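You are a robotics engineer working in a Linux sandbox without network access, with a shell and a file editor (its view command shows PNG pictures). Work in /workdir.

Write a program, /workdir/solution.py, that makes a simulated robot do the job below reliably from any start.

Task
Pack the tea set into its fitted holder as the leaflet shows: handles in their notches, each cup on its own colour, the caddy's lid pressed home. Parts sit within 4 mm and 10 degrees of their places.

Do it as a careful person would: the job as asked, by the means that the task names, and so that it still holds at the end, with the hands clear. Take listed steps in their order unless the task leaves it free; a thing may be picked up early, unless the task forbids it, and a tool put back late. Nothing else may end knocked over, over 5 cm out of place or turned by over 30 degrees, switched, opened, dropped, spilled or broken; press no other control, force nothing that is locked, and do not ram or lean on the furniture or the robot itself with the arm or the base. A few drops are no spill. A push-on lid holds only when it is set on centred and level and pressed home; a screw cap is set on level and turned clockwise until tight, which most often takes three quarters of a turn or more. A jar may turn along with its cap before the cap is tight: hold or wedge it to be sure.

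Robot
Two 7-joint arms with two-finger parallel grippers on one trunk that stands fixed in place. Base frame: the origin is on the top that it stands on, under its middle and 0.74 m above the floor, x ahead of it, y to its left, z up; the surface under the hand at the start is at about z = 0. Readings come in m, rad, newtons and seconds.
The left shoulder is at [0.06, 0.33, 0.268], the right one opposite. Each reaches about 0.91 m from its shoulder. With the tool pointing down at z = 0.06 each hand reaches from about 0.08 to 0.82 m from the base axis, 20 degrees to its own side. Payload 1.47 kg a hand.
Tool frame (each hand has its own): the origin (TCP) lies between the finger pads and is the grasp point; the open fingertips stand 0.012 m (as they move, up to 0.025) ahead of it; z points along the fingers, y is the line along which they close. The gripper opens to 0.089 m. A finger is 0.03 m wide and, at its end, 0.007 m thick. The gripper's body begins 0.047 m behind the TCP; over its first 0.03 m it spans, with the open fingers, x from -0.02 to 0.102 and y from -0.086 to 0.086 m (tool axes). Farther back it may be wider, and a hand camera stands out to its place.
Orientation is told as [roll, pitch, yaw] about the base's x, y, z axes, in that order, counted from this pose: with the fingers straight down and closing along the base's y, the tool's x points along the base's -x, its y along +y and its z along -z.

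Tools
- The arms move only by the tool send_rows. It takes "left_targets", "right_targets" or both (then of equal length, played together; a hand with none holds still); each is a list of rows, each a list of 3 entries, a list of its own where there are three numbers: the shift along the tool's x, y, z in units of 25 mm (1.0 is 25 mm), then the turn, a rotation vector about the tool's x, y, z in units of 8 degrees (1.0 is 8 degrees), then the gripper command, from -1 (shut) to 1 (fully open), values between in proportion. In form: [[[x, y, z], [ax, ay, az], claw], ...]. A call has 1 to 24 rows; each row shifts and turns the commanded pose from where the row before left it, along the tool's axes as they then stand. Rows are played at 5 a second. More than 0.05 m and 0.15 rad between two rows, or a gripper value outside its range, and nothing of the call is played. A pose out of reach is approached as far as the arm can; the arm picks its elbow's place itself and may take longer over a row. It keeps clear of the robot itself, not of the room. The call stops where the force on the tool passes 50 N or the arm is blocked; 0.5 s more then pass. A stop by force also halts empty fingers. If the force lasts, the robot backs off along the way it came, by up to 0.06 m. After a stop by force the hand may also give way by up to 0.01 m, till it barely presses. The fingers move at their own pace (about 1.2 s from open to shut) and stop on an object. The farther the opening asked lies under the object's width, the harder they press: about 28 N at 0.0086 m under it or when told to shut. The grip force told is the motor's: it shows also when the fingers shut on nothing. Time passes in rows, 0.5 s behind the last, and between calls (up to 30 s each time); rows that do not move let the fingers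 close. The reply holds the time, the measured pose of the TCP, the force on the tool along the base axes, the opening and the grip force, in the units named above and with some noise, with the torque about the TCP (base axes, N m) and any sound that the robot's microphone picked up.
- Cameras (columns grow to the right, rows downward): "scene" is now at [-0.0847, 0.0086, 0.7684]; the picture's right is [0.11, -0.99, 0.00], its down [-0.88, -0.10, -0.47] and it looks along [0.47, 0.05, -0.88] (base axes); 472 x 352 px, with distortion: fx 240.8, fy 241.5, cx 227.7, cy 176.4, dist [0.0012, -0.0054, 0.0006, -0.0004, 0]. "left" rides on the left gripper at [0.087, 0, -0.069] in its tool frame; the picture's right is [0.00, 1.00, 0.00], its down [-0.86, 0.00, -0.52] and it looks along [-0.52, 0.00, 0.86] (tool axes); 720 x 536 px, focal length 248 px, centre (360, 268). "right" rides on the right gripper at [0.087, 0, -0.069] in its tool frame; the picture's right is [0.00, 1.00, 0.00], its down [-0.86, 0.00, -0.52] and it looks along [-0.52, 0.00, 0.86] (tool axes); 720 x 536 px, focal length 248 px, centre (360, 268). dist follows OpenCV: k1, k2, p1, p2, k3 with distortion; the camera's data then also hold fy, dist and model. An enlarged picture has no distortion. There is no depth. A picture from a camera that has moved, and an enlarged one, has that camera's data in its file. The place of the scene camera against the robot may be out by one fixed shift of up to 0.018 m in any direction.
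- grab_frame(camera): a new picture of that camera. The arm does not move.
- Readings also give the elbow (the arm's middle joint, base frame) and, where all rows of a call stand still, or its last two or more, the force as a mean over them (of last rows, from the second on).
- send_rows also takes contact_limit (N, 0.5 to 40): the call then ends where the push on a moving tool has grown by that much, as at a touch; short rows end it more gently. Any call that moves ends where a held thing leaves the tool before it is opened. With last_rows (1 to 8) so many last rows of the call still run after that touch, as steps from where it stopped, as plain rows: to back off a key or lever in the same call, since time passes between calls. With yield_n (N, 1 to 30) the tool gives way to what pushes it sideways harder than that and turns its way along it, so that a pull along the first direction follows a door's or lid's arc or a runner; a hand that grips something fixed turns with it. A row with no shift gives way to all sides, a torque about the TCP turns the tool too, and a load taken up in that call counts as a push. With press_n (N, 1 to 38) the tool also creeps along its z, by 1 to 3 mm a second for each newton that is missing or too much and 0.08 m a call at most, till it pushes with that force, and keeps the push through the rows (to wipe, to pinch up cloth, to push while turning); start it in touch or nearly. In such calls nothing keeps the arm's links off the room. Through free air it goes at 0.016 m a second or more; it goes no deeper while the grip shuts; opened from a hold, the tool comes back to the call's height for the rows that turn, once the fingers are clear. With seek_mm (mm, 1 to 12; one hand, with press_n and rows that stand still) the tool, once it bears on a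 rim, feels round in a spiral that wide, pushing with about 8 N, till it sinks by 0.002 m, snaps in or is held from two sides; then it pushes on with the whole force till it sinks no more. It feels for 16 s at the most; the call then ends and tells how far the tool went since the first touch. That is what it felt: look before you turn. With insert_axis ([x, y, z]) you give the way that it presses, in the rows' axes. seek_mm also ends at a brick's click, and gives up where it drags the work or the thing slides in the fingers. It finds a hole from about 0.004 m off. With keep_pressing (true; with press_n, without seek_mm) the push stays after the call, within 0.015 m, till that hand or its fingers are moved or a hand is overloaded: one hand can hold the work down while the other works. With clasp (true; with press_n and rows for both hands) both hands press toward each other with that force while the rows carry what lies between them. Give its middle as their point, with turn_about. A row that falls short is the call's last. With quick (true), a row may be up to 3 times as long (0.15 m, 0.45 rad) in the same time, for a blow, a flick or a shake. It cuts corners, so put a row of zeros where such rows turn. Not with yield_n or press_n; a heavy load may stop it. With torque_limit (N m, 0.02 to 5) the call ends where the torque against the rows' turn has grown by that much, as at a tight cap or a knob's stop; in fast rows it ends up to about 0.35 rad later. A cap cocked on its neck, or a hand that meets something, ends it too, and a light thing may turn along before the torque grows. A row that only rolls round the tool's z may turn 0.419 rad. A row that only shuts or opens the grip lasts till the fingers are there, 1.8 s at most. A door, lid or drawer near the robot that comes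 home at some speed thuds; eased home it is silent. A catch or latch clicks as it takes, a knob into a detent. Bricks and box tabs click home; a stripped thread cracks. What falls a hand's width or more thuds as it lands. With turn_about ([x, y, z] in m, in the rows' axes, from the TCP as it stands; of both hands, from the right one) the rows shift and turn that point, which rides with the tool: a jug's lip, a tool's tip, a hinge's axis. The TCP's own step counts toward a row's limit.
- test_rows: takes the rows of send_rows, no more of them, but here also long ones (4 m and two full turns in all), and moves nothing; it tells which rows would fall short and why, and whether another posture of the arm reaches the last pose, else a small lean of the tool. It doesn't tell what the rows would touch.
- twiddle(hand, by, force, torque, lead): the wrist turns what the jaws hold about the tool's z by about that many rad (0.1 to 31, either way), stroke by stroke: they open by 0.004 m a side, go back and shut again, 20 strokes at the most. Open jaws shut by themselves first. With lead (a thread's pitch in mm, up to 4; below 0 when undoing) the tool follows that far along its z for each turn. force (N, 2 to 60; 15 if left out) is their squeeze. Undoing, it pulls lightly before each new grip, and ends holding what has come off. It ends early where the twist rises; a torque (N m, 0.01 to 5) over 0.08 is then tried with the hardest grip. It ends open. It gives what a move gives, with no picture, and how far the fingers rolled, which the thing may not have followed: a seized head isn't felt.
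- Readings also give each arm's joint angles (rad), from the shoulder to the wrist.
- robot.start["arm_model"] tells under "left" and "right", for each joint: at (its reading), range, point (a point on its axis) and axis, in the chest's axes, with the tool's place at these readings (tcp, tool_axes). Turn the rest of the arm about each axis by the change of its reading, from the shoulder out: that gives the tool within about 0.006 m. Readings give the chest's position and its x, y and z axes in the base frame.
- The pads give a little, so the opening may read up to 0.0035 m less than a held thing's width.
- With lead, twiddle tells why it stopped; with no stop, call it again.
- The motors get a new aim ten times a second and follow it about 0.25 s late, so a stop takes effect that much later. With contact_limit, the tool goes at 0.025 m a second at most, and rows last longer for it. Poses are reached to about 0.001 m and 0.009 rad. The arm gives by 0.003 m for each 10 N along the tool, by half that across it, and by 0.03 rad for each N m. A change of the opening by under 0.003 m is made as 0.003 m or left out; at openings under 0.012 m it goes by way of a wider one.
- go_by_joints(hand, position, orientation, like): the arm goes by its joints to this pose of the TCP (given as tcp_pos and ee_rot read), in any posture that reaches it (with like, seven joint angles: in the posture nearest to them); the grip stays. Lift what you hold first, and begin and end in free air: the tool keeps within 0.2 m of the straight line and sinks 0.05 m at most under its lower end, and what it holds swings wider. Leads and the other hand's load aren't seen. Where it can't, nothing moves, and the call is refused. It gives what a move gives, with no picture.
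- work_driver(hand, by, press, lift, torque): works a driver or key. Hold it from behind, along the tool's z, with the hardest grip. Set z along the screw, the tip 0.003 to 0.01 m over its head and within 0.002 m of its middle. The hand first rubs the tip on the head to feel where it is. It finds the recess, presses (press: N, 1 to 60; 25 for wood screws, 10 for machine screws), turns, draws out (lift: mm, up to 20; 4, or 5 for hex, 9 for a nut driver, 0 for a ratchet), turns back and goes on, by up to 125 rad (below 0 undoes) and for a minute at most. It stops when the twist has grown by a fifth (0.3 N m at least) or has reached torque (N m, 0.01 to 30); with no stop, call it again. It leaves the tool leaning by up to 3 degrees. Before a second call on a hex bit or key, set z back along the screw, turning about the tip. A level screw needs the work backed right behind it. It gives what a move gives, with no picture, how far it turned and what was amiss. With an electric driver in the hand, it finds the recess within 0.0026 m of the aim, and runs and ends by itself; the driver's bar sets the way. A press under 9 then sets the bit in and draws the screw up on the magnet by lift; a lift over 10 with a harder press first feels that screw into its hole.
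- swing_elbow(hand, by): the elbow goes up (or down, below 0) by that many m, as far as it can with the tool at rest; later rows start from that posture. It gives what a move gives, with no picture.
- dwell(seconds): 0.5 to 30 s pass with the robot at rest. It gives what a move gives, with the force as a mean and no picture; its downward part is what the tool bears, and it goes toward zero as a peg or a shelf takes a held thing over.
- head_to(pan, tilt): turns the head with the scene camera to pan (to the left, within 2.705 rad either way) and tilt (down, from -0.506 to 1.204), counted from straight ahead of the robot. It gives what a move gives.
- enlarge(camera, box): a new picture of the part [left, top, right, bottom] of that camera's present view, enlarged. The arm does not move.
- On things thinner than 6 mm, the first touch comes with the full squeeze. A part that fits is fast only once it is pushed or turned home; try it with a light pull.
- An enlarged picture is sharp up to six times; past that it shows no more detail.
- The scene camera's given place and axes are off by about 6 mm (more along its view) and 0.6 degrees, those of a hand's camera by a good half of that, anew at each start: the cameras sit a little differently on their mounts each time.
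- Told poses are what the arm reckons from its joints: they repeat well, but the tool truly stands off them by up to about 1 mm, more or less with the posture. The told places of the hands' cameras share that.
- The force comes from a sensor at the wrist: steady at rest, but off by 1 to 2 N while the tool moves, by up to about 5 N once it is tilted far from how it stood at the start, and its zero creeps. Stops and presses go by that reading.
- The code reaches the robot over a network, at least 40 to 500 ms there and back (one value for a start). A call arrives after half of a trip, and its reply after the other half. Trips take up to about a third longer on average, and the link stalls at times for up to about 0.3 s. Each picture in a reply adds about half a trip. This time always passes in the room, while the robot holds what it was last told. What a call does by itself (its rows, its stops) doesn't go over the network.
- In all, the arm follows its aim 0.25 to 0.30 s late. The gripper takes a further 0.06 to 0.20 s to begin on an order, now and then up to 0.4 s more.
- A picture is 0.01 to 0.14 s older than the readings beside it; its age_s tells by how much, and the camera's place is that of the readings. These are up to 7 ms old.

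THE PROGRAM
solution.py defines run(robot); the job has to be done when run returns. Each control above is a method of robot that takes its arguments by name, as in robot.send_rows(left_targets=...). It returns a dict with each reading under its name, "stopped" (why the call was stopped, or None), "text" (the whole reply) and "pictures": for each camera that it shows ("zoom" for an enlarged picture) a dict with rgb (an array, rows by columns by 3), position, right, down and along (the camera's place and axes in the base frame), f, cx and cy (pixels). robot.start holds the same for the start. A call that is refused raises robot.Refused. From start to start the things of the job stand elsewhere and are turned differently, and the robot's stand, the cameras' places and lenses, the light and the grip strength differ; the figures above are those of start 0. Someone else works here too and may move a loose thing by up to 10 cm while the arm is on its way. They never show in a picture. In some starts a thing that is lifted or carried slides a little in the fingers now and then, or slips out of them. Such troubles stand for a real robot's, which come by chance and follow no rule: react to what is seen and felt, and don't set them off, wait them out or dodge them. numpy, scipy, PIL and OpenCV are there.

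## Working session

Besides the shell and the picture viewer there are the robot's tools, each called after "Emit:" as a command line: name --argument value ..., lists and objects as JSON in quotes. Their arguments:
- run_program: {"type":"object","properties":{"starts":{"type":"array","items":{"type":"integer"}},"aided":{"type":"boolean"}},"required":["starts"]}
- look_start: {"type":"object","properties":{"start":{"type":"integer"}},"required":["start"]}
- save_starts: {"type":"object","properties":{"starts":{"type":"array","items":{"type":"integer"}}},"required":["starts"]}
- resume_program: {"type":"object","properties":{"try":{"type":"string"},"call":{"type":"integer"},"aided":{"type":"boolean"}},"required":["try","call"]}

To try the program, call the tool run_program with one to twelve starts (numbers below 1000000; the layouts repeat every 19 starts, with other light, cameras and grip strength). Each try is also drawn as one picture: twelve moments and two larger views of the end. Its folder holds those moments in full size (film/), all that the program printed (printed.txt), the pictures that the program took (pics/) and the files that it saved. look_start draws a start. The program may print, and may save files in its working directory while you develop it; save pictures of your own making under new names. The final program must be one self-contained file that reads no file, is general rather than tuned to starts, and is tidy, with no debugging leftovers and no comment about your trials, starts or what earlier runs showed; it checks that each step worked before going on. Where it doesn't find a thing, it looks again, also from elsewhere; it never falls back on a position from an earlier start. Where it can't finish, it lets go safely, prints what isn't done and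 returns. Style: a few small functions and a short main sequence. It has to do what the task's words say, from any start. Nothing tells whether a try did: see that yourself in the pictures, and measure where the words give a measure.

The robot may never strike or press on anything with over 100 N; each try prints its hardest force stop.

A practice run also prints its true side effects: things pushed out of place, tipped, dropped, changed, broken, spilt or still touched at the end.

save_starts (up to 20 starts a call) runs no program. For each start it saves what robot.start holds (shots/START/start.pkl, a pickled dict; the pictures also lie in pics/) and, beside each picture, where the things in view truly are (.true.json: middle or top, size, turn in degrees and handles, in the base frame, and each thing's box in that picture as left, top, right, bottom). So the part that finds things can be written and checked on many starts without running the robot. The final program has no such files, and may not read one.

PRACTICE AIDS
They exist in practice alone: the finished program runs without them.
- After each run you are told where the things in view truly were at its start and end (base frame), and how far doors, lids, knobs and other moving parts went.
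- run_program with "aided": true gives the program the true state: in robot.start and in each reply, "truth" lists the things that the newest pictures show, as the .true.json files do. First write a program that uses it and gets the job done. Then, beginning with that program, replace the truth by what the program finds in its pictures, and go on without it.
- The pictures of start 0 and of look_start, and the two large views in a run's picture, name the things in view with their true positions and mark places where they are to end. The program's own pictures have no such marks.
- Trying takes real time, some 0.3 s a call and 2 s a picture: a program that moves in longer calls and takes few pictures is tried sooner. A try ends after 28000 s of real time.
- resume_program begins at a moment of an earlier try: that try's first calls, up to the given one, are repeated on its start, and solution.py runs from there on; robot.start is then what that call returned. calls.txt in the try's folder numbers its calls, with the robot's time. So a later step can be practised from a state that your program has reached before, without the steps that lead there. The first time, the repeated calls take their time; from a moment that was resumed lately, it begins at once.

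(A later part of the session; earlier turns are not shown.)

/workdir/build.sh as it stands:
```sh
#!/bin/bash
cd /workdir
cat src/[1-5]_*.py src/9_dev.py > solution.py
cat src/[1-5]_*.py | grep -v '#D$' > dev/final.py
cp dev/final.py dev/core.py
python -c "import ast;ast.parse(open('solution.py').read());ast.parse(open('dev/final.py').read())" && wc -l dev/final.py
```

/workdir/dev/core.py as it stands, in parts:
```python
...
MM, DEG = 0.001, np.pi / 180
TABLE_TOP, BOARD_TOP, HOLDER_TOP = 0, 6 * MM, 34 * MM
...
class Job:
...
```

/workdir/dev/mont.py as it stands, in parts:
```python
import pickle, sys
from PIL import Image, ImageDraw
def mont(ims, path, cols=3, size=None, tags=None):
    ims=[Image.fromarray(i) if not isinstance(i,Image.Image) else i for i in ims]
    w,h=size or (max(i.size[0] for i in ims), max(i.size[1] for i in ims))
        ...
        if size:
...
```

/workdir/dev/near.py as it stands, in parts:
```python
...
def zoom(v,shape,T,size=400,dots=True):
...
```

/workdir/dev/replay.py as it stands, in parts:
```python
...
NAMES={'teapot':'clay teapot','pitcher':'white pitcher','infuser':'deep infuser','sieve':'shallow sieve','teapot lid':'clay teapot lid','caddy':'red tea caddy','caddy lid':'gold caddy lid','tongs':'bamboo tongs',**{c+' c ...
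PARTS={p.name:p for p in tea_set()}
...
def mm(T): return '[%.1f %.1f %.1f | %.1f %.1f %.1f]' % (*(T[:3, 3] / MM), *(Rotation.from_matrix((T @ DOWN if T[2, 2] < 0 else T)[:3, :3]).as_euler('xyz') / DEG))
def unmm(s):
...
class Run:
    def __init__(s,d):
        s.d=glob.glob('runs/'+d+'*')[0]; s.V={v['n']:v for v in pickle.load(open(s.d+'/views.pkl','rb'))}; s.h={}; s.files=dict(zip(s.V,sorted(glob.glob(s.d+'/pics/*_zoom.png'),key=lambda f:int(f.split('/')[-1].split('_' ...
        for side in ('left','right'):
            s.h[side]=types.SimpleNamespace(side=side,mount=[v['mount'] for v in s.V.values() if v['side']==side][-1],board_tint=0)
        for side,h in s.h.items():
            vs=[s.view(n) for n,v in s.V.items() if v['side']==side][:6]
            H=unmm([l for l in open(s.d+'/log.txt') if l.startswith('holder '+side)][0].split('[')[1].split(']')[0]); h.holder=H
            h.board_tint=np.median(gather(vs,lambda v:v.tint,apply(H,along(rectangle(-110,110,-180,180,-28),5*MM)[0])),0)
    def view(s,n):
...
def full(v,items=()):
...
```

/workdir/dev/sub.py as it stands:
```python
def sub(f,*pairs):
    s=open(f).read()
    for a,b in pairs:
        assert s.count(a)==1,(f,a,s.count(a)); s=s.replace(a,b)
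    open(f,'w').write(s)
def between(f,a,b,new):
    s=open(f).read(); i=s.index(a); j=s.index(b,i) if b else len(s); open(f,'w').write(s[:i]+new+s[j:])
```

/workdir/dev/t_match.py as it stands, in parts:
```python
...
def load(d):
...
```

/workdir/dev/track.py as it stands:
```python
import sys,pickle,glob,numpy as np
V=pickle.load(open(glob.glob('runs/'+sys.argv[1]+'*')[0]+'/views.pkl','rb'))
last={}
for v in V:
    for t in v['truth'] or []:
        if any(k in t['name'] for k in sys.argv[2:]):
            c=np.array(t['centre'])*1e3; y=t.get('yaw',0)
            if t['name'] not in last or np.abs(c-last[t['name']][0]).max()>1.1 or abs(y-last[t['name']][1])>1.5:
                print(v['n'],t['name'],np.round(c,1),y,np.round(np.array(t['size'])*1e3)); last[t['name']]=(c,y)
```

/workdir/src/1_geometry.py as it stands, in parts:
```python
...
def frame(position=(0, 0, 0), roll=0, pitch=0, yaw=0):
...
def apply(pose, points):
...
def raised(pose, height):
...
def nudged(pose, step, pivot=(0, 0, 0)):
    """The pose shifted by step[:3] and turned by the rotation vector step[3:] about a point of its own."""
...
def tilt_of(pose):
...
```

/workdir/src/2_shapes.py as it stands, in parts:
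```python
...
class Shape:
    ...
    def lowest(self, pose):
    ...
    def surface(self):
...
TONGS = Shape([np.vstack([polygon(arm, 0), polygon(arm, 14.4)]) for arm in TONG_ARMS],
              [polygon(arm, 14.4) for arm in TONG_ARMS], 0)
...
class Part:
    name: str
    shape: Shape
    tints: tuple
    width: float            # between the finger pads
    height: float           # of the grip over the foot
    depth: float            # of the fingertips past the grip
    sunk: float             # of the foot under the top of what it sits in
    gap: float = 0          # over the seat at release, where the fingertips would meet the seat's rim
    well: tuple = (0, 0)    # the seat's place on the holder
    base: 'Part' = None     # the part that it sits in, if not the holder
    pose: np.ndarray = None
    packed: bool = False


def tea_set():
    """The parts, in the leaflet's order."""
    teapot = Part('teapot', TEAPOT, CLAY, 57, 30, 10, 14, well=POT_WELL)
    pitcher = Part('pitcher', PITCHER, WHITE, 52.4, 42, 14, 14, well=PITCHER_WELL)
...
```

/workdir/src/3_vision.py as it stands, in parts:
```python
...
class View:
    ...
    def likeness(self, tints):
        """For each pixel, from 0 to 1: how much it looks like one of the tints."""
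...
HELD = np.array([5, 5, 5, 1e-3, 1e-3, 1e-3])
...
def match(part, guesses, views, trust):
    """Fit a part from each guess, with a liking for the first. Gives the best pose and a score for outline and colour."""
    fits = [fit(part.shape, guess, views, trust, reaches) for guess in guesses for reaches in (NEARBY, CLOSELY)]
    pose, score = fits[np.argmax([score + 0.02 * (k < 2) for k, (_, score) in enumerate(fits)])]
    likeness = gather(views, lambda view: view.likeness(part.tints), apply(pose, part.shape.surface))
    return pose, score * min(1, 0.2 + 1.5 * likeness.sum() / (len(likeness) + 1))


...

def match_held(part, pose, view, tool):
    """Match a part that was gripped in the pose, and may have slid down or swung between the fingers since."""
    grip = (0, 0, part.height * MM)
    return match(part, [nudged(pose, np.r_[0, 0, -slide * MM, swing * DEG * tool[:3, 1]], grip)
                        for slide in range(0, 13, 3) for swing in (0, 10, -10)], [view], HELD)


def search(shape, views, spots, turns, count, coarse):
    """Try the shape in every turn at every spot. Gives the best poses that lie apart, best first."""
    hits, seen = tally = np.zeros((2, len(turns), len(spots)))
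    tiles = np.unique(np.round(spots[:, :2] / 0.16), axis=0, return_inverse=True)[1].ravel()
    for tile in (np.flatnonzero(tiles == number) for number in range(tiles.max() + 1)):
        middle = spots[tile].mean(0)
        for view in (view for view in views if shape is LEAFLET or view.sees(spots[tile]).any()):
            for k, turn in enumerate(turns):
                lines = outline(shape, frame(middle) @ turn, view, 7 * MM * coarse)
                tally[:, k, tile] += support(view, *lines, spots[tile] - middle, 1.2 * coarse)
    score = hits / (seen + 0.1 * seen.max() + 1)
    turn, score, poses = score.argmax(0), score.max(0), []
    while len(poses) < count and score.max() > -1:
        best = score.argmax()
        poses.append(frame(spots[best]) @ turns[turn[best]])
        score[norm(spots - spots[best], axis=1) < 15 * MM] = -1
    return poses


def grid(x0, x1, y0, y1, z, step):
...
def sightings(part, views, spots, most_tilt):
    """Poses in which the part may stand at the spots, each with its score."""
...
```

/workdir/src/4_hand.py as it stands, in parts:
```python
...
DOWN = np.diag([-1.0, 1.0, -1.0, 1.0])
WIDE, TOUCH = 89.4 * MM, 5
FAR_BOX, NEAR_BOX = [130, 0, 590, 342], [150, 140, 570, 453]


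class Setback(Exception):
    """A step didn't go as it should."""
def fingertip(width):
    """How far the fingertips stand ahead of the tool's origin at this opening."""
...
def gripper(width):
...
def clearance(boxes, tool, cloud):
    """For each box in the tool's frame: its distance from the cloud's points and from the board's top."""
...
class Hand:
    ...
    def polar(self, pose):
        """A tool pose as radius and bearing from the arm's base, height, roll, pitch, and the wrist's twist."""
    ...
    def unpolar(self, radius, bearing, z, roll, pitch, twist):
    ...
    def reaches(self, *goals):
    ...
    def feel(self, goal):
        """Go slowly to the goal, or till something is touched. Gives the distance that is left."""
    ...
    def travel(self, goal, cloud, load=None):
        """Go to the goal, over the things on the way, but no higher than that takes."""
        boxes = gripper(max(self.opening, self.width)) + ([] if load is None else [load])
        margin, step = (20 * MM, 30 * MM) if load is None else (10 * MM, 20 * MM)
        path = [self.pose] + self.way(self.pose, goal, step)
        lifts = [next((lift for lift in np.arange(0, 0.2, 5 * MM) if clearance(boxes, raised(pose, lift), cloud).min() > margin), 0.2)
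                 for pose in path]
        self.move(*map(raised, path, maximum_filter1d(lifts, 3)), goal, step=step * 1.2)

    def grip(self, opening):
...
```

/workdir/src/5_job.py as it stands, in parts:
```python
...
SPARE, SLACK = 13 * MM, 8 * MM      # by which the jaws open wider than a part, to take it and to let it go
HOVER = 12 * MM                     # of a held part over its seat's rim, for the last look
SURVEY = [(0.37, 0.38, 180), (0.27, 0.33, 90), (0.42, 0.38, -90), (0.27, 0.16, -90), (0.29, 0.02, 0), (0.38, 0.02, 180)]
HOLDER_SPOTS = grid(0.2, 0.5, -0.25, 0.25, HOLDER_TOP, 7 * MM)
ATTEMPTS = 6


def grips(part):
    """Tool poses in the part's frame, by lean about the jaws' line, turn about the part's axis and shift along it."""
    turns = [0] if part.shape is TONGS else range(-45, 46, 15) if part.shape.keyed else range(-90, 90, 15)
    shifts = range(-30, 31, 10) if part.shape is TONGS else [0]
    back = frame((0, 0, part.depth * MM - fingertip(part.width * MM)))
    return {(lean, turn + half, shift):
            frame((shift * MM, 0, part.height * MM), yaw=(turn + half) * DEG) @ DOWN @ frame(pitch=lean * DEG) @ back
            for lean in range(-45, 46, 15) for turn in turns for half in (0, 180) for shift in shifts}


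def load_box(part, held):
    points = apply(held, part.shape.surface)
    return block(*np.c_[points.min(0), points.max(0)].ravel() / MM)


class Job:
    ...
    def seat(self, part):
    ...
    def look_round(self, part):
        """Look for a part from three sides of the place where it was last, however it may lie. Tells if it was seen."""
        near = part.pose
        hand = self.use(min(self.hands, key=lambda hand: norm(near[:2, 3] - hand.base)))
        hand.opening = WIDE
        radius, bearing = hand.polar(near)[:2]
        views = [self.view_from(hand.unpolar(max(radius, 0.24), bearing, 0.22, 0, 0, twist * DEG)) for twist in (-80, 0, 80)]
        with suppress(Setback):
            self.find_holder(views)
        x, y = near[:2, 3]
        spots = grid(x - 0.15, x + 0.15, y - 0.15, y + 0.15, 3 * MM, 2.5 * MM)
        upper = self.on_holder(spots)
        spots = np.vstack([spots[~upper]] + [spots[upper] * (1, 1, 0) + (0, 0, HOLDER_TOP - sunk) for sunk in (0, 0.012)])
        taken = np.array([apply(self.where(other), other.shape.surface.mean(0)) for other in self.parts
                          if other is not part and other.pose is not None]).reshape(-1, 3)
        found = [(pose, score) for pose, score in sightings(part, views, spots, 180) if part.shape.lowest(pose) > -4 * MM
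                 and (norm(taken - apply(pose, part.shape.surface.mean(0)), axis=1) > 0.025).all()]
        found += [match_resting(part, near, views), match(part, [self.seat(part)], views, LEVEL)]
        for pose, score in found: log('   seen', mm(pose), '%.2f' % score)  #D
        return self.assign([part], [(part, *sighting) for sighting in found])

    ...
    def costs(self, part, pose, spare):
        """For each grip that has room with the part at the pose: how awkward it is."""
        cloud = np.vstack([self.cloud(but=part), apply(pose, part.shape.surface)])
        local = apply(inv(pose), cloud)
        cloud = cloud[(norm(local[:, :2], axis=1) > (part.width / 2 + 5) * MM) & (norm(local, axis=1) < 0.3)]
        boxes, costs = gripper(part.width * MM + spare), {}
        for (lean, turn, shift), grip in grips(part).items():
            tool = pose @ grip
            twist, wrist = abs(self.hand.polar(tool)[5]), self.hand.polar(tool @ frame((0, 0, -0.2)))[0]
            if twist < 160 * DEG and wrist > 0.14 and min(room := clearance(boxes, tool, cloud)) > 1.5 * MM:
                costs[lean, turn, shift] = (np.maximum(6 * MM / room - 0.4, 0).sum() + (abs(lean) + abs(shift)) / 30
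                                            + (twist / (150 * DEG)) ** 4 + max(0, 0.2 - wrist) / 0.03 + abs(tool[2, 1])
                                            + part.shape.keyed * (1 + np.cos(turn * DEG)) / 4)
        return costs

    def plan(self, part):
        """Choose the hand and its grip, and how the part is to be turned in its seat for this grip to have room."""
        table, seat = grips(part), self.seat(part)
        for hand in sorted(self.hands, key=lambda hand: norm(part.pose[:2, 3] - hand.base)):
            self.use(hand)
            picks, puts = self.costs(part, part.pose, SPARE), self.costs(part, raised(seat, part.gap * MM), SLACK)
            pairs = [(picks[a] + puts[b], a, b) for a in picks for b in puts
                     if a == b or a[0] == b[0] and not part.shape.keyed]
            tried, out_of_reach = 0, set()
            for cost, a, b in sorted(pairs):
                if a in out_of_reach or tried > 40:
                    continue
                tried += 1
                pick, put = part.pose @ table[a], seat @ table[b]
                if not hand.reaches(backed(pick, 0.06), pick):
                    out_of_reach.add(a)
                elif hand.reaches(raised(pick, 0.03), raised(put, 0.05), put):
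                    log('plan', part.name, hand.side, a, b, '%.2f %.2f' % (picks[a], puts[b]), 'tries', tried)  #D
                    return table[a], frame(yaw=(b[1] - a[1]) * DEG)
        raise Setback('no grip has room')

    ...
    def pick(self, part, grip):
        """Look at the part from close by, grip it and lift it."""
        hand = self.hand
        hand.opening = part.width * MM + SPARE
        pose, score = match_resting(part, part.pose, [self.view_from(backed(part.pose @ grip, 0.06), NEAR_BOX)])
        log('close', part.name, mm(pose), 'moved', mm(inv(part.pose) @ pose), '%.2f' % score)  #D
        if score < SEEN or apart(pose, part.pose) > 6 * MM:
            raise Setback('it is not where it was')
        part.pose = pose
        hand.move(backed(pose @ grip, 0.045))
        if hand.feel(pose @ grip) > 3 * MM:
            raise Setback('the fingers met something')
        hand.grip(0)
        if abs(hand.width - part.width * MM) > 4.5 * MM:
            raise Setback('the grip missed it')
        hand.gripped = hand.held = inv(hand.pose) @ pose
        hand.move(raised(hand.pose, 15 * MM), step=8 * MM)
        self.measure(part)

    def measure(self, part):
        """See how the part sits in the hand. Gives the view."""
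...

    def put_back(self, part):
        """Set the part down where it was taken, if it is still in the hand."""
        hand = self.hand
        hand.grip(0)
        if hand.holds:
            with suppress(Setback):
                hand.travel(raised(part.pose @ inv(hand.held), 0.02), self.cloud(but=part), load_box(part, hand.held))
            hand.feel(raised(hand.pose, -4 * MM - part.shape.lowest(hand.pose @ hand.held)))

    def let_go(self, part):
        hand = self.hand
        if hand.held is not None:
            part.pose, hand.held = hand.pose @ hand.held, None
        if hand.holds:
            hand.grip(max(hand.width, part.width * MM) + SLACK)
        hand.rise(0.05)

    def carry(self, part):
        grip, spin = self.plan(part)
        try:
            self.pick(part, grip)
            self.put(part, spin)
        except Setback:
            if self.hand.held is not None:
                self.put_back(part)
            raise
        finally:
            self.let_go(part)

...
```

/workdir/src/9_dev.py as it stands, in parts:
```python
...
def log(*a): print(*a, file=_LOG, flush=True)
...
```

```bash
cd /workdir && python - <<'EOF'
import sys; sys.path.insert(0,'dev')
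from sub import *
sub('src/2_shapes.py',("""    packed: bool = False
""","""    packed: bool = False

    @property
    def toppled(self):
        return tilt_of(self.pose) > 30 * DEG
"""))
between('src/3_vision.py','def match_held(','def search(','''def match_held(part, pose, view, tool):
    """Match a part that was gripped in the pose, and may have slid or swung between the fingers since."""
    middle = part.shape.surface.mean(0)
    swings = [frame(-apply(pose, middle)) @ nudged(pose, np.r_[0, 0, 0, angle * tool[:3, 1]], middle)
              for angle in np.arange(-88, 89, 8) * DEG]
    spots = apply(pose, middle) + grid(-0.024, 0.025, -0.01, 0.035, 0, 2 * MM)[:, [0, 2, 1]] @ tool[:3, :3].T
    slid = [raised(pose, -slide * MM) for slide in (3, 6, 9)]
    return match(part, [pose, *slid, *search(part.shape, [view], spots, swings, 2, 1)], [view], HELD)


''')
sub('src/3_vision.py',("    return pose, score * min(1, 0.2 + 1.5 * likeness.sum() / (len(likeness) + 1))",
"    return pose, score * min(1, 0.2 + 1.5 * likeness.sum() / (len(likeness) + 1)) * (1 - tilt_of(pose) / 30)"),
("Gives the best pose and a score for outline and colour.","Gives the best pose and a score for outline, colour and uprightness."))
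sub('src/4_hand.py',("""        margin, step = (20 * MM, 30 * MM) if load is None else (10 * MM, 20 * MM)
""","""        step = 30 * MM if load is None else 20 * MM
"""),("cloud).min() > margin), 0.2)","cloud).min() > MARGIN), 0.2)"),
("WIDE, TOUCH = 89.4 * MM, 5\n","WIDE, TOUCH = 89.4 * MM, 5\nMARGIN = 22 * MM        # kept from all things on the way, which leaves room for a held part to slide\n"))
sub('src/5_job.py',("HOVER = 12 * MM                     # of a held part over its seat's rim, for the last look\n",""),("ATTEMPTS = 6","ATTEMPTS = 8"))
s=open('src/5_job.py').read().replace('HOVER','MARGIN'); open('src/5_job.py','w').write(s)
between('src/5_job.py','def grips(part):','def load_box','''def grips(part):
    """Tool poses in the part's frame, by lean about the jaws' line, turn about the part's axis and shift along the part."""
    turns = range(-45, 46, 15) if part.shape.keyed else range(-90, 90, 15)
    leans, shifts, lengthwise, depth = range(-45, 46, 15), [0], (0, 0, -1), part.depth
    if part.shape is TONGS:
        turns, shifts, lengthwise = [0], range(-30, 31, 10), (1, 0, 0)
    elif part.toppled:
        leans, shifts, depth = range(-165, 181, 15), range(0, int(part.height) - 3, 10), 5
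    back = frame((0, 0, depth * MM - fingertip(part.width * MM)))
    return {(lean, turn + half, shift): frame(np.add(np.multiply(shift, lengthwise), (0, 0, part.height)) * MM,
                                              yaw=(turn + half) * DEG) @ DOWN @ frame(pitch=lean * DEG) @ back
            for lean in leans for turn in turns for half in (0, 180) for shift in shifts}


''')
between('src/5_job.py','    def put_back(','    def let_go(','''    def stand_up(self, part):
        """Hold the part over the freest spot of the table, as upright as there is room for."""
        hand, cloud = self.hand, self.cloud(but=part)
        spots = grid(0.28, 0.45, 0.1, 0.45, BOARD_TOP, 0.02) * (1, hand.sign, 1)
        spot = max(spots, key=lambda spot: norm(cloud[::10, :2] - spot[:2], axis=1).min())
        bearing, choices = hand.polar(frame(spot))[1], []
        for lean in np.arange(-60, 61, 10) * DEG:
            for twist in np.arange(-150, 151, 30) * DEG:
                tool = hand.unpolar(0, bearing, 0, 0, lean, twist)
                pose = tool @ hand.held
                tool = frame(spot - (*pose[:2, 3], part.shape.lowest(pose))) @ tool
                if clearance(gripper(hand.width + SLACK), tool, cloud).min() > 1.5 * MM:
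                    choices.append((raised(tool, MARGIN), tilt_of(pose) + abs(twist) / 30))
        for tool, _ in sorted(choices, key=by_score):
            if hand.reaches(raised(hand.pose, 0.03), raised(tool, 0.03), raised(tool, -MARGIN)):
                log('stand up', mm(tool), 'part', mm(tool @ hand.held))  #D
                return hand.travel(tool, cloud, load_box(part, hand.held))

    def set_down(self, part):
        """Stand the part on the table, if it is still in the hand."""
        hand = self.hand
        hand.grip(0)
        if hand.holds:
            with suppress(Setback):
                self.stand_up(part)
            hand.feel(raised(hand.pose, -4 * MM - part.shape.lowest(hand.pose @ hand.held)))

''')
sub('src/5_job.py',("self.put_back(part)","self.set_down(part)"),
("""            self.pick(part, grip)
""","""            self.pick(part, grip)
            if part.toppled:
                raise Setback('it has to be stood up first')
"""),
("""        if abs(hand.width - part.width * MM) > 4.5 * MM:
""","""        if not hand.holds or abs(hand.width - part.width * MM) > 4.5 * MM and not part.toppled:
"""),
("""        hand.held = inv(hand.pose) @ pose
        return view
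""","""        hand.held = inv(hand.pose) @ pose
        if tilt_of(inv(hand.gripped) @ hand.held) > 20 * DEG:
            raise Setback('it has swung in the hand')
        return view
"""),
("table, seat = grips(part), self.seat(part)","table, seat = grips(part), part.pose if part.toppled else self.seat(part)"),
("""            if twist < 160 * DEG and wrist > 0.14 and min(room := clearance(boxes, tool, cloud)) > 1.5 * MM:
""","""            if (tool[2, 2] < -0.45 and twist < 160 * DEG and wrist > 0.14
                    and min(room := clearance(boxes, tool, cloud)) > 1.5 * MM):
"""),
("""        found = [(pose, score) for pose, score in sightings(part, views, spots, 180) if part.shape.lowest(pose) > -4 * MM
                 and (norm""","""        found = [(pose, score) for most_tilt in (24, 180) for pose, score in sightings(part, views, spots, most_tilt)
                 if part.shape.lowest(pose) > -4 * MM and (norm"""))
EOF
./build.sh; cat > /tmp/q.py <<'EOF'
import sys; sys.path.insert(0,'dev')
from t_match import *
R=load('015_start44'); p=PARTS['pitcher']
for n,g in ((86,'[1.0 -0.5 49.6 | -0.6 0.0 -150.0]'),(88,'[1.0 -0.5 49.6 | -0.6 0.0 -150.0]'),(120,'[-0.6 -0.0 49.3 | -0.0 0.2 165.2]'),(122,'[-0.6 -0.0 49.3 | -0.0 0.2 165.2]'),(126,'[-0.6 -0.0 49.3 | -0.0 0.2 165.2]')):
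    v=R.view(n); t0=time.time(); pose,q=match_held(p,v.tool@unmm(g)@DOWN,v,v.tool); t=v.truth['white pitcher']
    print(n,np.round((middle(p,pose)-t['centre'])/MM,1),'%.2f tilt %.0f'%(q,tilt_of(pose)/DEG),t['tilt'],'%.1fs'%(time.time()-t0))
EOF
python /tmp/q.py
cat > /tmp/outl.py <<'EOF'
import sys,re,numpy as np
E=[]
for l in sys.stdin:
    m=re.search(r'new \[(.*?)\] (-?[\d.]+)',l)
    if not m: print(l,end=''); continue
    e=np.array([float(x) for x in m[1].split()]); E.append(e)
    if not np.linalg.norm(e)<1.8 or float(m[2])<.33: print(l,end='')
print(len(E),np.nanmedian(np.abs(E),0))
EOF
(python dev/t_match.py 012_start42 012_start38 012_start41 015_start46 > /tmp/a.txt 2>&1 &  python dev/t_match.py 010_start19 012_start40 012_start45 010_start20 > /tmp/b.txt 2>&1; wait); cat /tmp/a.txt /tmp/b.txt | python /tmp/outl.py
```

```text
1022 dev/final.py
86 [-0.1 -0.5  1.8] 0.44 tilt 65 64 0.3s
88 [-1.3  1.1 -5. ] 0.42 tilt 66 76 0.3s
120 [-0.5  0.7 -0.2] 0.58 tilt 1 2 0.3s
122 [ 0.2  1.1 -0.2] 0.57 tilt 1 1 0.3s
126 [ 0.1  0.7 -0.1] 0.58 tilt 10 11 0.3s
42 170 close caddy start [0.2 1.3 3. ] old [ 0.6  2.1 -0.5] 0.50 new [0.4 2.3 3.6] 0.46 tilt 54  0.1s
42 175   held caddy start [0.6 2.5 4. ] old [ 0.5  1.6 -3.5] 0.50 new [-0.  -0.5 -3.5] 0.52 tilt 46  0.2s
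42 177   held caddy start [2.3 3.8 0.4] old [-1.8 -2.4 -6. ] 0.48 new [-1.2 -2.7 -3. ] 0.53 tilt 2  0.2s
42 179   held caddy start [2.7 4.1 1.2] old [-1.8 -2.6 -5.6] 0.51 new [-0.8 -2.6 -2.3] 0.53 tilt 2  0.2s
42 184   held caddy start [2.8 3.8 0.6] old [-1.6 -3.  -6.6] 0.52 new [-0.  -1.7 -2.2] 0.59 tilt 1  0.2s
42 189   held caddy start [2.6 4.2 0.9] old [-1.8 -2.5 -6. ] 0.47 new [-0.8 -2.5 -2.6] 0.52 tilt 2  0.2s
42 348 close tongs start [ 2.4 -0.3 -3.5] old [  2.3  -5.8 -24.3] 0.47 new [ 2.2  0.1 -0.4] 0.45 tilt 0  0.2s
38 107   held sieve start [-2.1  1.6 -0.1] old [-1.   0.9  0. ] 0.65 new [-1.4  1.3 -0.5] 0.63 tilt 1  0.3s
41 249   held white cup start [-3.5 -2.   0.5] old [1.2 3.4 0.6] 0.47 new [-2.   0.   0.3] 0.45 tilt 8  0.2s
19 183 close caddy start [-397.6 -299.1   -2.7] old [-396.  -299.9   -0. ] 0.07 new [-398.2 -298.8    0.6] 0.03 tilt 29  0.1s
295 [0.3 0.3 0.2]
```

```bash
cd /workdir && cat > dev/hook_topple.py <<'EOF'

_put = Job.put; _done = set()
def put(self, part, spin):
    if part.name in _done or part.shape is TONGS: return _put(self, part, spin)
    _done.add(part.name); hand = self.hand; real = hand.held
    hand.held = nudged(real, np.r_[0, 0, 0, 0, -80 * DEG, 0], (0, 0, part.height * MM))
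    self.stand_up(part); hand.held = real
    hand.feel(raised(hand.pose, 14 * MM - part.shape.lowest(hand.pose @ hand.held)))
    log('TOPPLE', part.name, mm(hand.pose @ real)); self.let_go(part)
    raise Setback('toppled on purpose')
Job.put = put
EOF
./build.sh && cat dev/hook_topple.py >> solution.py
```

```text
1022 dev/final.py
```

Emit:
run_program --starts '[38]' --aided true

```text
start 38: the program ran to its end; ended at 3229 s after 1312 calls; force stops 1, the hardest at 62 N; side effects: none; picture: runs/017_start38/film.png
truly, at the start (base frame, m): clay teapot middle [0.466, 0.24, 0.032], turned -78.0 degrees; deep infuser middle [0.422, 0.442, 0.021], turned -43.0 degrees; clay teapot lid middle [0.494, 0.377, 0.02], turned -177.0 degrees; white pitcher middle [0.239, 0.248, 0.035], turned -170.0 degrees; shallow sieve middle [0.225, 0.421, 0.015], turned -51.0 degrees; small white cup middle [0.404, -0.357, 0.024], turned -133.0 degrees; small green cup middle [0.39, -0.255, 0.024], turned 153.0 degrees; small blue cup middle [0.289, -0.247, 0.024], turned 37.0 degrees; small yellow cup middle [0.379, -0.179, 0.024], turned -105.0 degrees; red tea caddy middle [0.445, -0.18, 0.034], turned -90.0 degrees; bamboo tongs middle [0.493, -0.035, 0.014], turned -80.0 degrees; gold caddy lid middle [0.182, -0.081, 0.011], turned -14.0 degrees; fitted tea holder middle [0.32, 0.03, 0.02], turned -90.0 degrees; tea board middle [0.35, 0.03, 0.003], turned -90.0 degrees; tea set leaflet middle [0.625, 0.03, 0.133], turned -90.0 degrees
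truly, at the end (base frame, m): clay teapot middle [0.369, 0.11, 0.046], turned -90.0 degrees; deep infuser middle [0.348, 0.301, 0.025], turned -139.0 degrees; clay teapot lid middle [0.494, 0.377, 0.02], turned -177.0 degrees; white pitcher middle [0.369, 0.002, 0.049], turned -90.0 degrees; shallow sieve middle [0.368, 0.007, 0.073], turned -54.0 degrees; small white cup middle [0.294, 0.126, 0.038], turned -142.0 degrees; small green cup middle [0.294, 0.062, 0.038], turned -140.0 degrees; small blue cup middle [0.295, -0.002, 0.038], turned 39.0 degrees; small yellow cup middle [0.294, -0.066, 0.038], turned -118.0 degrees; red tea caddy middle [0.291, -0.44, 0.021], turned -85.0 degrees; bamboo tongs middle [0.247, 0.03, 0.036], turned -89.0 degrees; gold caddy lid middle [0.182, -0.081, 0.011], turned -14.0 degrees
truly, parts that move: television wall switch turns from -8 (shut) to 8 (open) degrees: 8 at the start, 8 to 8 on the way, 8 at the end
teapot: toppled on purpose
pitcher: toppled on purpose
pitcher: it has to be stood up first
infuser: toppled on purpose
infuser: it is not where it was
infuser: the grip missed it
infuser: the grip missed it
infuser: it is not where it was
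infuser: it is not where it was
infuser: it is not where it was
infuser: it is not where it was
sieve: toppled on purpose
caddy: toppled on purpose
caddy: it was not found
caddy: it was not found
caddy: it was not found
caddy: it was not found
caddy: it was not found
caddy: it was not found
caddy: it was not found
white cup: toppled on purpose
green cup: toppled on purpose
green cup: it has to be stood up first
blue cup: toppled on purpose
blue cup: it has to be stood up first
yellow cup: toppled on purpose
Not packed: infuser, teapot lid, caddy, caddy lid
```

```bash
cd /workdir; python dev/track.py 017_start38 infuser caddy | grep -v lid | head -30; grep -n "TOPPLE\|SETBACK\|^found infuser\|^found caddy \[\|^close infuser\|^plan infuser\|stand up\|force on the tool passed\|50 N" runs/017_start38/log.txt | cut -c1-150 | head -70
```

```text
6 deep infuser [422. 442.  21.] -43.0 [49. 47. 35.]
6 red tea caddy [ 445. -180.   34.] -90.0 [42. 42. 56.]
227 deep infuser [422. 442.  36.] -43.0 [49. 47. 35.]
241 deep infuser [348. 301.  25.] -139.0 [49. 47. 35.]
653 red tea caddy [ 445. -180.   49.] -90.0 [42. 42. 56.]
666 red tea caddy [ 291. -440.   21.] -85.0 [42. 42. 56.]
54:found infuser [420.9 437.9 4.6 | -15.6 1.0 0.6] 0.58
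57:found caddy [444.9 -181.1 5.7 | 0.1 -0.4 -0.0] 0.74
79:stand up [379.9 299.9 69.0 | 0.0 60.0 144.6] part [380.0 300.0 35.9 | -5.4 18.7 -51.1]
82:TOPPLE teapot [410.0 279.4 36.3 | 24.5 -57.5 -63.7]
86:SETBACK teapot toppled on purpose
151:stand up [342.8 293.5 77.7 | 0.0 60.0 113.9] part [340.0 300.0 35.3 | -10.3 17.3 -97.6]
154:TOPPLE pitcher [360.4 253.6 33.1 | 40.5 -48.4 -114.8]
158:SETBACK pitcher toppled on purpose
195:stand up [335.2 311.4 53.2 | 0.0 60.0 113.9] part [340.0 300.0 33.4 | -10.9 10.1 -111.9]
200:SETBACK pitcher it has to be stood up first
246:found infuser [421.5 438.1 4.6 | -15.0 -0.0 -0.8] 0.60
249:found caddy [445.1 -180.9 5.9 | 0.0 -0.4 -0.0] 0.69
296:plan infuser left (0, -90, 0) (0, 120, 0) 0.05 0.00 tries 1
299:close infuser [421.8 437.9 4.0 | -14.1 -0.3 -0.7] moved [0.3 -0.0 -0.6 | 0.9 -0.3 0.0] 0.76
306:stand up [336.2 302.5 73.9 | -0.0 60.0 143.9] part [340.0 300.0 33.7 | -20.5 0.1 -126.1]
310:TOPPLE infuser [372.6 276.9 28.0 | 59.3 0.2 -126.0]
314:SETBACK infuser toppled on purpose
332:found infuser [501.3 136.8 13.5 | 19.9 54.5 11.9] 0.36
337:plan infuser left (90, 180, 0) (90, 180, 0) 3.96 3.86 tries 1
340:close infuser [503.1 137.4 13.2 | 19.6 50.1 9.3] moved [1.4 0.7 1.2 | 1.8 -4.7 -0.1] 0.13
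342:SETBACK infuser it is not where it was
389:found caddy [444.9 -181.2 5.7 | 0.0 -0.3 -0.0] 0.74
411:found infuser [509.4 141.8 27.1 | 0.3 -85.0 -0.1] 0.34
412:plan infuser left (120, 180, 20) (120, 180, 20) 5.26 5.16 tries 1
415:close infuser [509.1 141.8 27.1 | 1.7 -84.8 -0.1] moved [0.0 -0.0 -0.3 | -1.5 0.2 -0.0] 0.34
420:SETBACK infuser the grip missed it
467:found caddy [445.2 -180.8 6.0 | 0.0 -0.5 -0.0] 0.69
485:found infuser [544.6 69.7 21.7 | 16.9 -72.8 -17.2] 0.37
486:plan infuser left (-45, 180, 0) (-45, 180, 0) 1.82 1.65 tries 1
489:close infuser [542.9 70.0 23.4 | 23.6 -77.6 -24.2] moved [1.1 0.3 2.1 | 0.0 -5.1 0.0] 0.49
494:SETBACK infuser the grip missed it
541:found caddy [444.9 -181.1 5.5 | 0.0 -0.4 -0.0] 0.75
569:found infuser [546.3 87.1 21.2 | 12.6 -67.8 -12.9] 0.42
570:plan infuser left (-30, 180, 0) (-30, 180, 0) 1.15 1.08 tries 1
573:close infuser [546.5 88.2 20.8 | 8.9 -60.2 -9.6] moved [-0.5 1.1 -0.3 | -0.8 7.7 -0.1] 0.15
575:SETBACK infuser it is not where it was
622:found caddy [445.0 -180.9 6.0 | -0.1 -0.4 -0.0] 0.69
646:found infuser [544.5 106.2 15.1 | 12.2 -67.4 -12.6] 0.39
647:plan infuser left (-30, 180, 0) (-30, 180, 0) 1.59 1.31 tries 1
650:close infuser [544.2 106.7 15.2 | 13.1 -67.3 -12.6] moved [-0.1 0.6 0.2 | 0.9 0.1 -0.0] 0.14
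652:SETBACK infuser it is not where it was
699:found caddy [444.7 -181.1 5.6 | 0.1 -0.3 -0.0] 0.74
727:found infuser [544.4 106.3 15.1 | 12.2 -67.4 -12.6] 0.37
728:plan infuser left (-30, 180, 0) (-30, 180, 0) 1.60 1.31 tries 1
731:close infuser [544.4 105.8 15.1 | 11.9 -66.1 -11.9] moved [0.0 -0.5 -0.0 | 0.3 1.3 0.0] 0.14
733:SETBACK infuser it is not where it was
780:found caddy [445.0 -180.8 6.0 | 0.1 -0.5 -0.0] 0.68
804:found infuser [544.4 106.3 15.2 | 12.1 -67.6 -12.8] 0.37
805:plan infuser left (-30, 180, 0) (-30, 180, 0) 1.61 1.32 tries 1
808:close infuser [544.0 106.0 15.3 | 12.6 -69.5 -13.9] moved [-0.0 -0.3 0.4 | -0.6 -1.9 -0.0] 0.15
810:SETBACK infuser it is not where it was
821:stand up [284.9 431.3 57.5 | 0.0 60.0 -63.4] part [280.0 440.0 34.3 | -17.3 10.9 54.7]
824:TOPPLE sieve [271.8 456.7 31.8 | 56.3 -25.2 43.6]
828:SETBACK sieve toppled on purpose
894:stand up [286.6 -439.8 80.6 | 0.0 60.0 -176.6] part [280.0 -440.0 34.9 | -5.3 18.8 -12.2]
897:TOPPLE caddy [334.0 -437.1 31.8 | 23.9 -57.6 -24.5]
901:SETBACK caddy toppled on purpose
916:SETBACK caddy it was not found
977:SETBACK caddy it was not found
1038:SETBACK caddy it was not found
1099:SETBACK caddy it was not found
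1160:SETBACK caddy it was not found
1222:SETBACK caddy it was not found
1283:SETBACK caddy it was not found
1294:stand up [442.1 -380.5 70.9 | 0.0 60.0 172.5] part [440.0 -380.0 32.9 | 10.5 17.6 24.1]
1297:TOPPLE white cup [480.4 -386.0 27.3 | -40.9 -48.5 41.5]
1301:SETBACK white cup toppled on purpose
1366:stand up [440.1 -320.3 71.1 | 0.0 60.0 -178.5] part [440.0 -320.0 32.8 | -5.3 19.2 -14.5]
1369:TOPPLE green cup [481.1 -318.9 27.2 | 24.6 -57.2 -27.2]
1373:SETBACK green cup toppled on purpose
```

```bash
cd /workdir && sed -n 314,332p runs/017_start38/log.txt | grep -v rows | cut -c1-120; sed -n 901,916p runs/017_start38/log.txt | grep -v rows| cut -c1-120; grep -n "passe[sd]\|over 50\|overload" runs/017_start38/log.txt | cut -c1-300 | head -3
python - <<'EOF'
import sys; sys.path.insert(0,'dev')
from sub import *
sub('dev/replay.py',("""            H=unmm([l for l in open(s.d+'/log.txt') if l.startswith('holder '+side)][0].split('[')[1].split(']')[0]); h.holder=H
""","""            H=unmm([l for l in open(s.d+'/log.txt') if l.startswith('holder '+side)][0].split('[')[1].split(']')[0]); h.holder=s.holder=H
"""))
EOF
cat > /tmp/q.py <<'EOF'
import sys; sys.path.insert(0,'dev')
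from replay import *
from mont import mont
R=Run('017_start38'); ns=sorted(R.V)
a=[n for n in ns if n>=241][:3]+[n for n in ns if n>=666][:3]; print(a)
for n,k in ((241,'deep infuser'),(666,'red tea caddy')): print(R.view(n).truth[k])
mont([full(R.view(n)) for n in a],'view/a.png',3,(560,417),a)
EOF
python /tmp/q.py
```

```text
SETBACK infuser toppled on purpose
   unwound left [319.6 479.6 330.1 | -0.2 0.1 179.9] False
   pic 241 left
   pic 243 left
   pic 245 left
refit [319.7 30.7 34.3 | 0.0 0.0 0.0] 0.67
   seen [344.2 324.7 8.1 | 34.5 6.2 0.2] 0.15
   seen [378.3 156.9 35.8 | 7.6 -5.9 -0.4] 0.14
   seen [501.3 136.8 13.5 | 19.9 54.5 11.9] 0.36
   seen [360.4 290.5 22.4 | -70.5 -47.1 36.0] 0.35
   seen [373.0 276.9 28.0 | 59.0 0.1 -126.1] -0.08
   seen [367.3 111.0 40.3 | 0.0 0.0 0.0] 0.07
found infuser [501.3 136.8 13.5 | 19.9 54.5 11.9] 0.36
SETBACK caddy toppled on purpose
   unwound right [319.4 -480.1 330.2 | 0.1 0.1 179.8] False
   pic 666 right
   pic 668 right
   pic 670 right
refit [322.1 32.8 31.2 | 0.0 0.0 -0.5] 0.75
   seen [304.9 -441.2 13.4 | -15.3 -14.5 2.2] 0.14
   seen [339.0 -438.1 31.8 | 28.4 -66.4 -33.8] 0.06
   seen [369.1 -70.7 17.2 | -0.0 0.0 -90.5] 0.00
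SETBACK caddy it was not found
[241, 243, 245, 666, 668, 670]
{'name': 'deep infuser', 'centre': [0.348, 0.301, 0.025], 'size': [0.049, 0.047, 0.035], 'yaw': -139.0, 'tilt': 77, 'foot_top_z': [-0.011, 0.062]}
{'name': 'red tea caddy', 'centre': [0.291, -0.44, 0.021], 'size': [0.042, 0.042, 0.056], 'yaw': -85.0, 'tilt': 90, 'foot_top_z': [-0.003, 0.046]}
```

View /workdir/view/a.png

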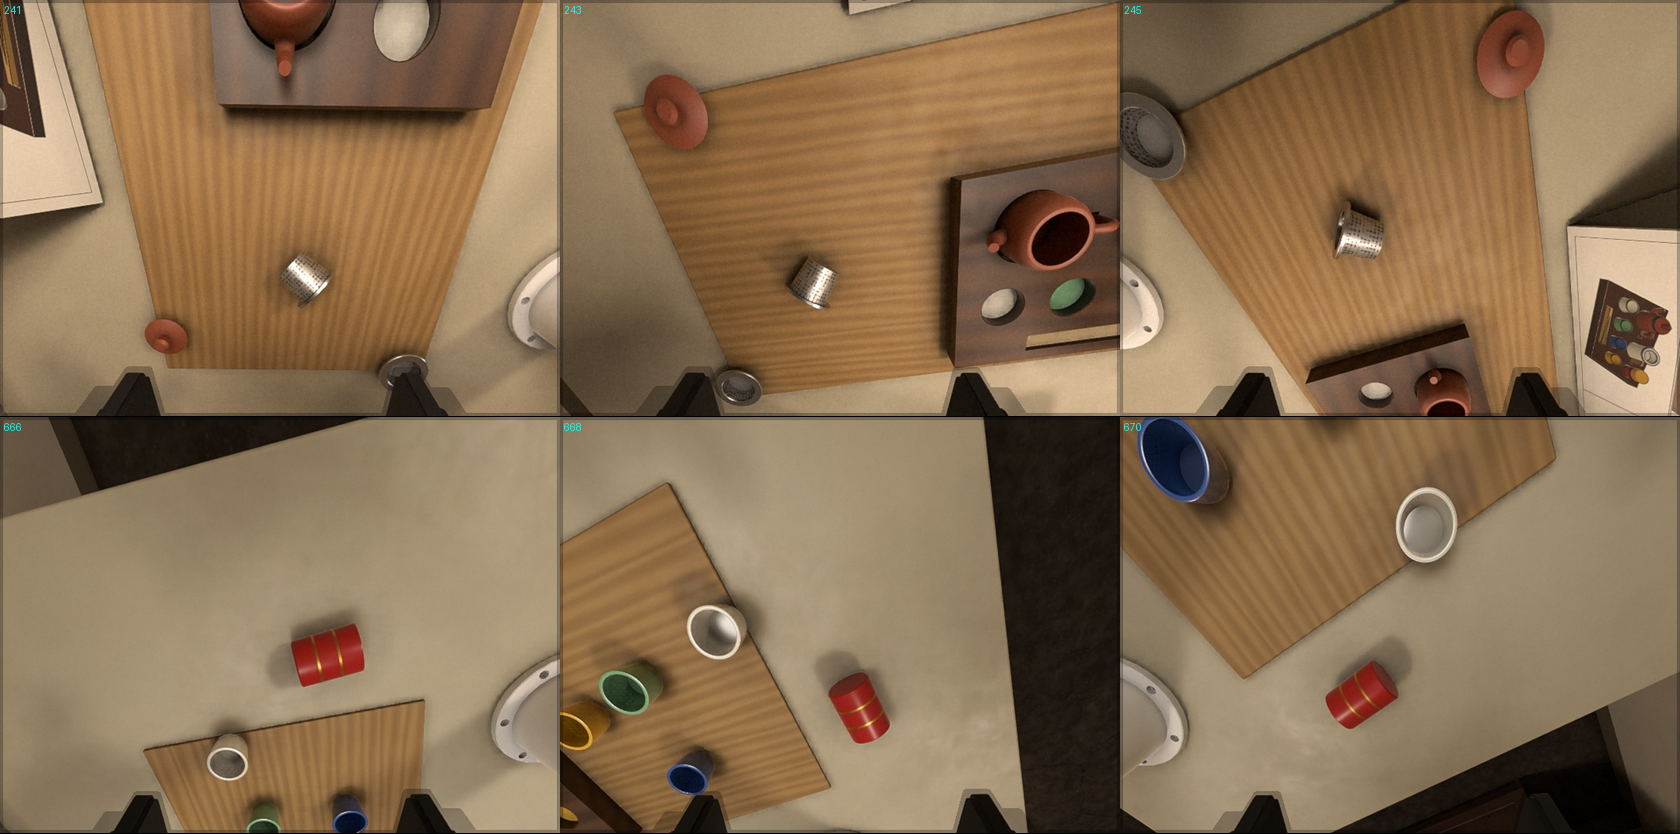

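```bash
cd /workdir && cat > dev/t_lying.py <<'EOF'
import sys; sys.path.insert(0,'dev')
from replay import *
from near import zoom
from mont import mont
import time,re
def cases(d):
    """look_round view triples with the part and the last pose"""
    R=Run(d); L=open(R.d+'/log.txt').read().split('\n'); out=[]; pics=[]; name=None
    for l in L:
        if l.startswith('   pic'): pics.append(int(l.split()[1]))
        if l.startswith('SETBACK'): name=next(n for n in sorted(PARTS,key=len,reverse=True) if l[8:].startswith(n))
        if l.startswith('   seen') and (not out or out[-1][1]!=pics[-3:]): out.append((name,pics[-3:]))
    return R,out
if __name__=='__main__':
    R,C=cases('017_start38'); ims=[]; tags=[]; had=set()
    for name,ns in C:
        p=PARTS[name]; vs=[R.view(n) for n in ns]; t=next((v.truth[NAMES[name]] for v in vs if NAMES[name] in v.truth),None)
        if t is None or t['tilt']<30 or name in had: continue
        had.add(name); x,y,z=t['centre']; t0=time.time()
        spots=grid(x-.13,x+.17,y-.17,y+.13,3*MM,2.5*MM)
        print(name,ns,t['centre'],t['tilt'])
        S=sightings(p,vs,spots,180)
        for pose,q in S: print('   ',np.round((middle(p,pose)-t['centre'])/MM,1),'tilt %.0f low %.1f q %.2f'%(tilt_of(pose)/DEG,p.shape.lowest(pose)/MM,q))
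        pose=min(S,key=lambda s:norm(middle(p,s[0])-t['centre']))[0]; print('   %.1fs'%(time.time()-t0))
        ims+=[zoom(v,p.shape,pose,260) for v in vs]; tags+=ns
    mont(ims,'view/a.png',6,None,tags)
EOF
python dev/t_lying.py
```

```text
pitcher [128, 130, 132] [0.403, 0.206, 0.03] 90
    [171.6 -64.7   5.4] tilt 126 low -0.0 q 0.40
    [ 170.2 -115.6   -5.8] tilt 80 low -11.7 q 0.46
    [-0.8  0.6  0.3] tilt 91 low 5.7 q 0.64
    [ 144.7 -125.     6.9] tilt 108 low -0.1 q 0.35
   5.9s
infuser [241, 243, 245] [0.348, 0.301, 0.025] 77
    [-123.9  121.9    6.4] tilt 158 low 6.1 q 0.40
    [-112.3  115.6    4.1] tilt 137 low -0.1 q 0.39
    [-1.3 -0.3 -3.7] tilt 76 low 1.3 q 0.27
    [ 151.8 -150.5    3. ] tilt 66 low 6.0 q 0.33
   5.6s
caddy [666, 668, 670] [0.291, -0.44, 0.021] 90
    [110.5  74.6  20. ] tilt 142 low 6.2 q 0.30
    [114.4 102.4  16.2] tilt 63 low 6.0 q 0.18
    [ 1.9 -0.   4.1] tilt 98 low 0.9 q 0.31
    [98.3 86.5 16.3] tilt 124 low 4.5 q 0.21
   4.5s
green cup [1032, 1034, 1036] [0.463, -0.321, 0.028] 49
    [-0.4 -0.2  0.5] tilt 50 low 6.0 q 0.66
    [-131.7 -107.6   -6.1] tilt 167 low -0.1 q 0.10
    [23.4 -0.8 -8.1] tilt 88 low 0.0 q 0.20
    [ 62.9 103.3  -7.8] tilt 77 low -0.1 q 0.14
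   3.7s
blue cup [1147, 1149, 1151] [0.462, -0.307, 0.028] 49
    [-0.3 -0.2  0.4] tilt 51 low 5.9 q 0.71
    [109.7 125.4  -0.4] tilt 70 low 6.3 q 0.08
    [-129.2 -119.7   -4.8] tilt 163 low -0.0 q 0.07
    [23.9  4.5 -8.6] tilt 87 low -0.0 q 0.16
   3.5s
```

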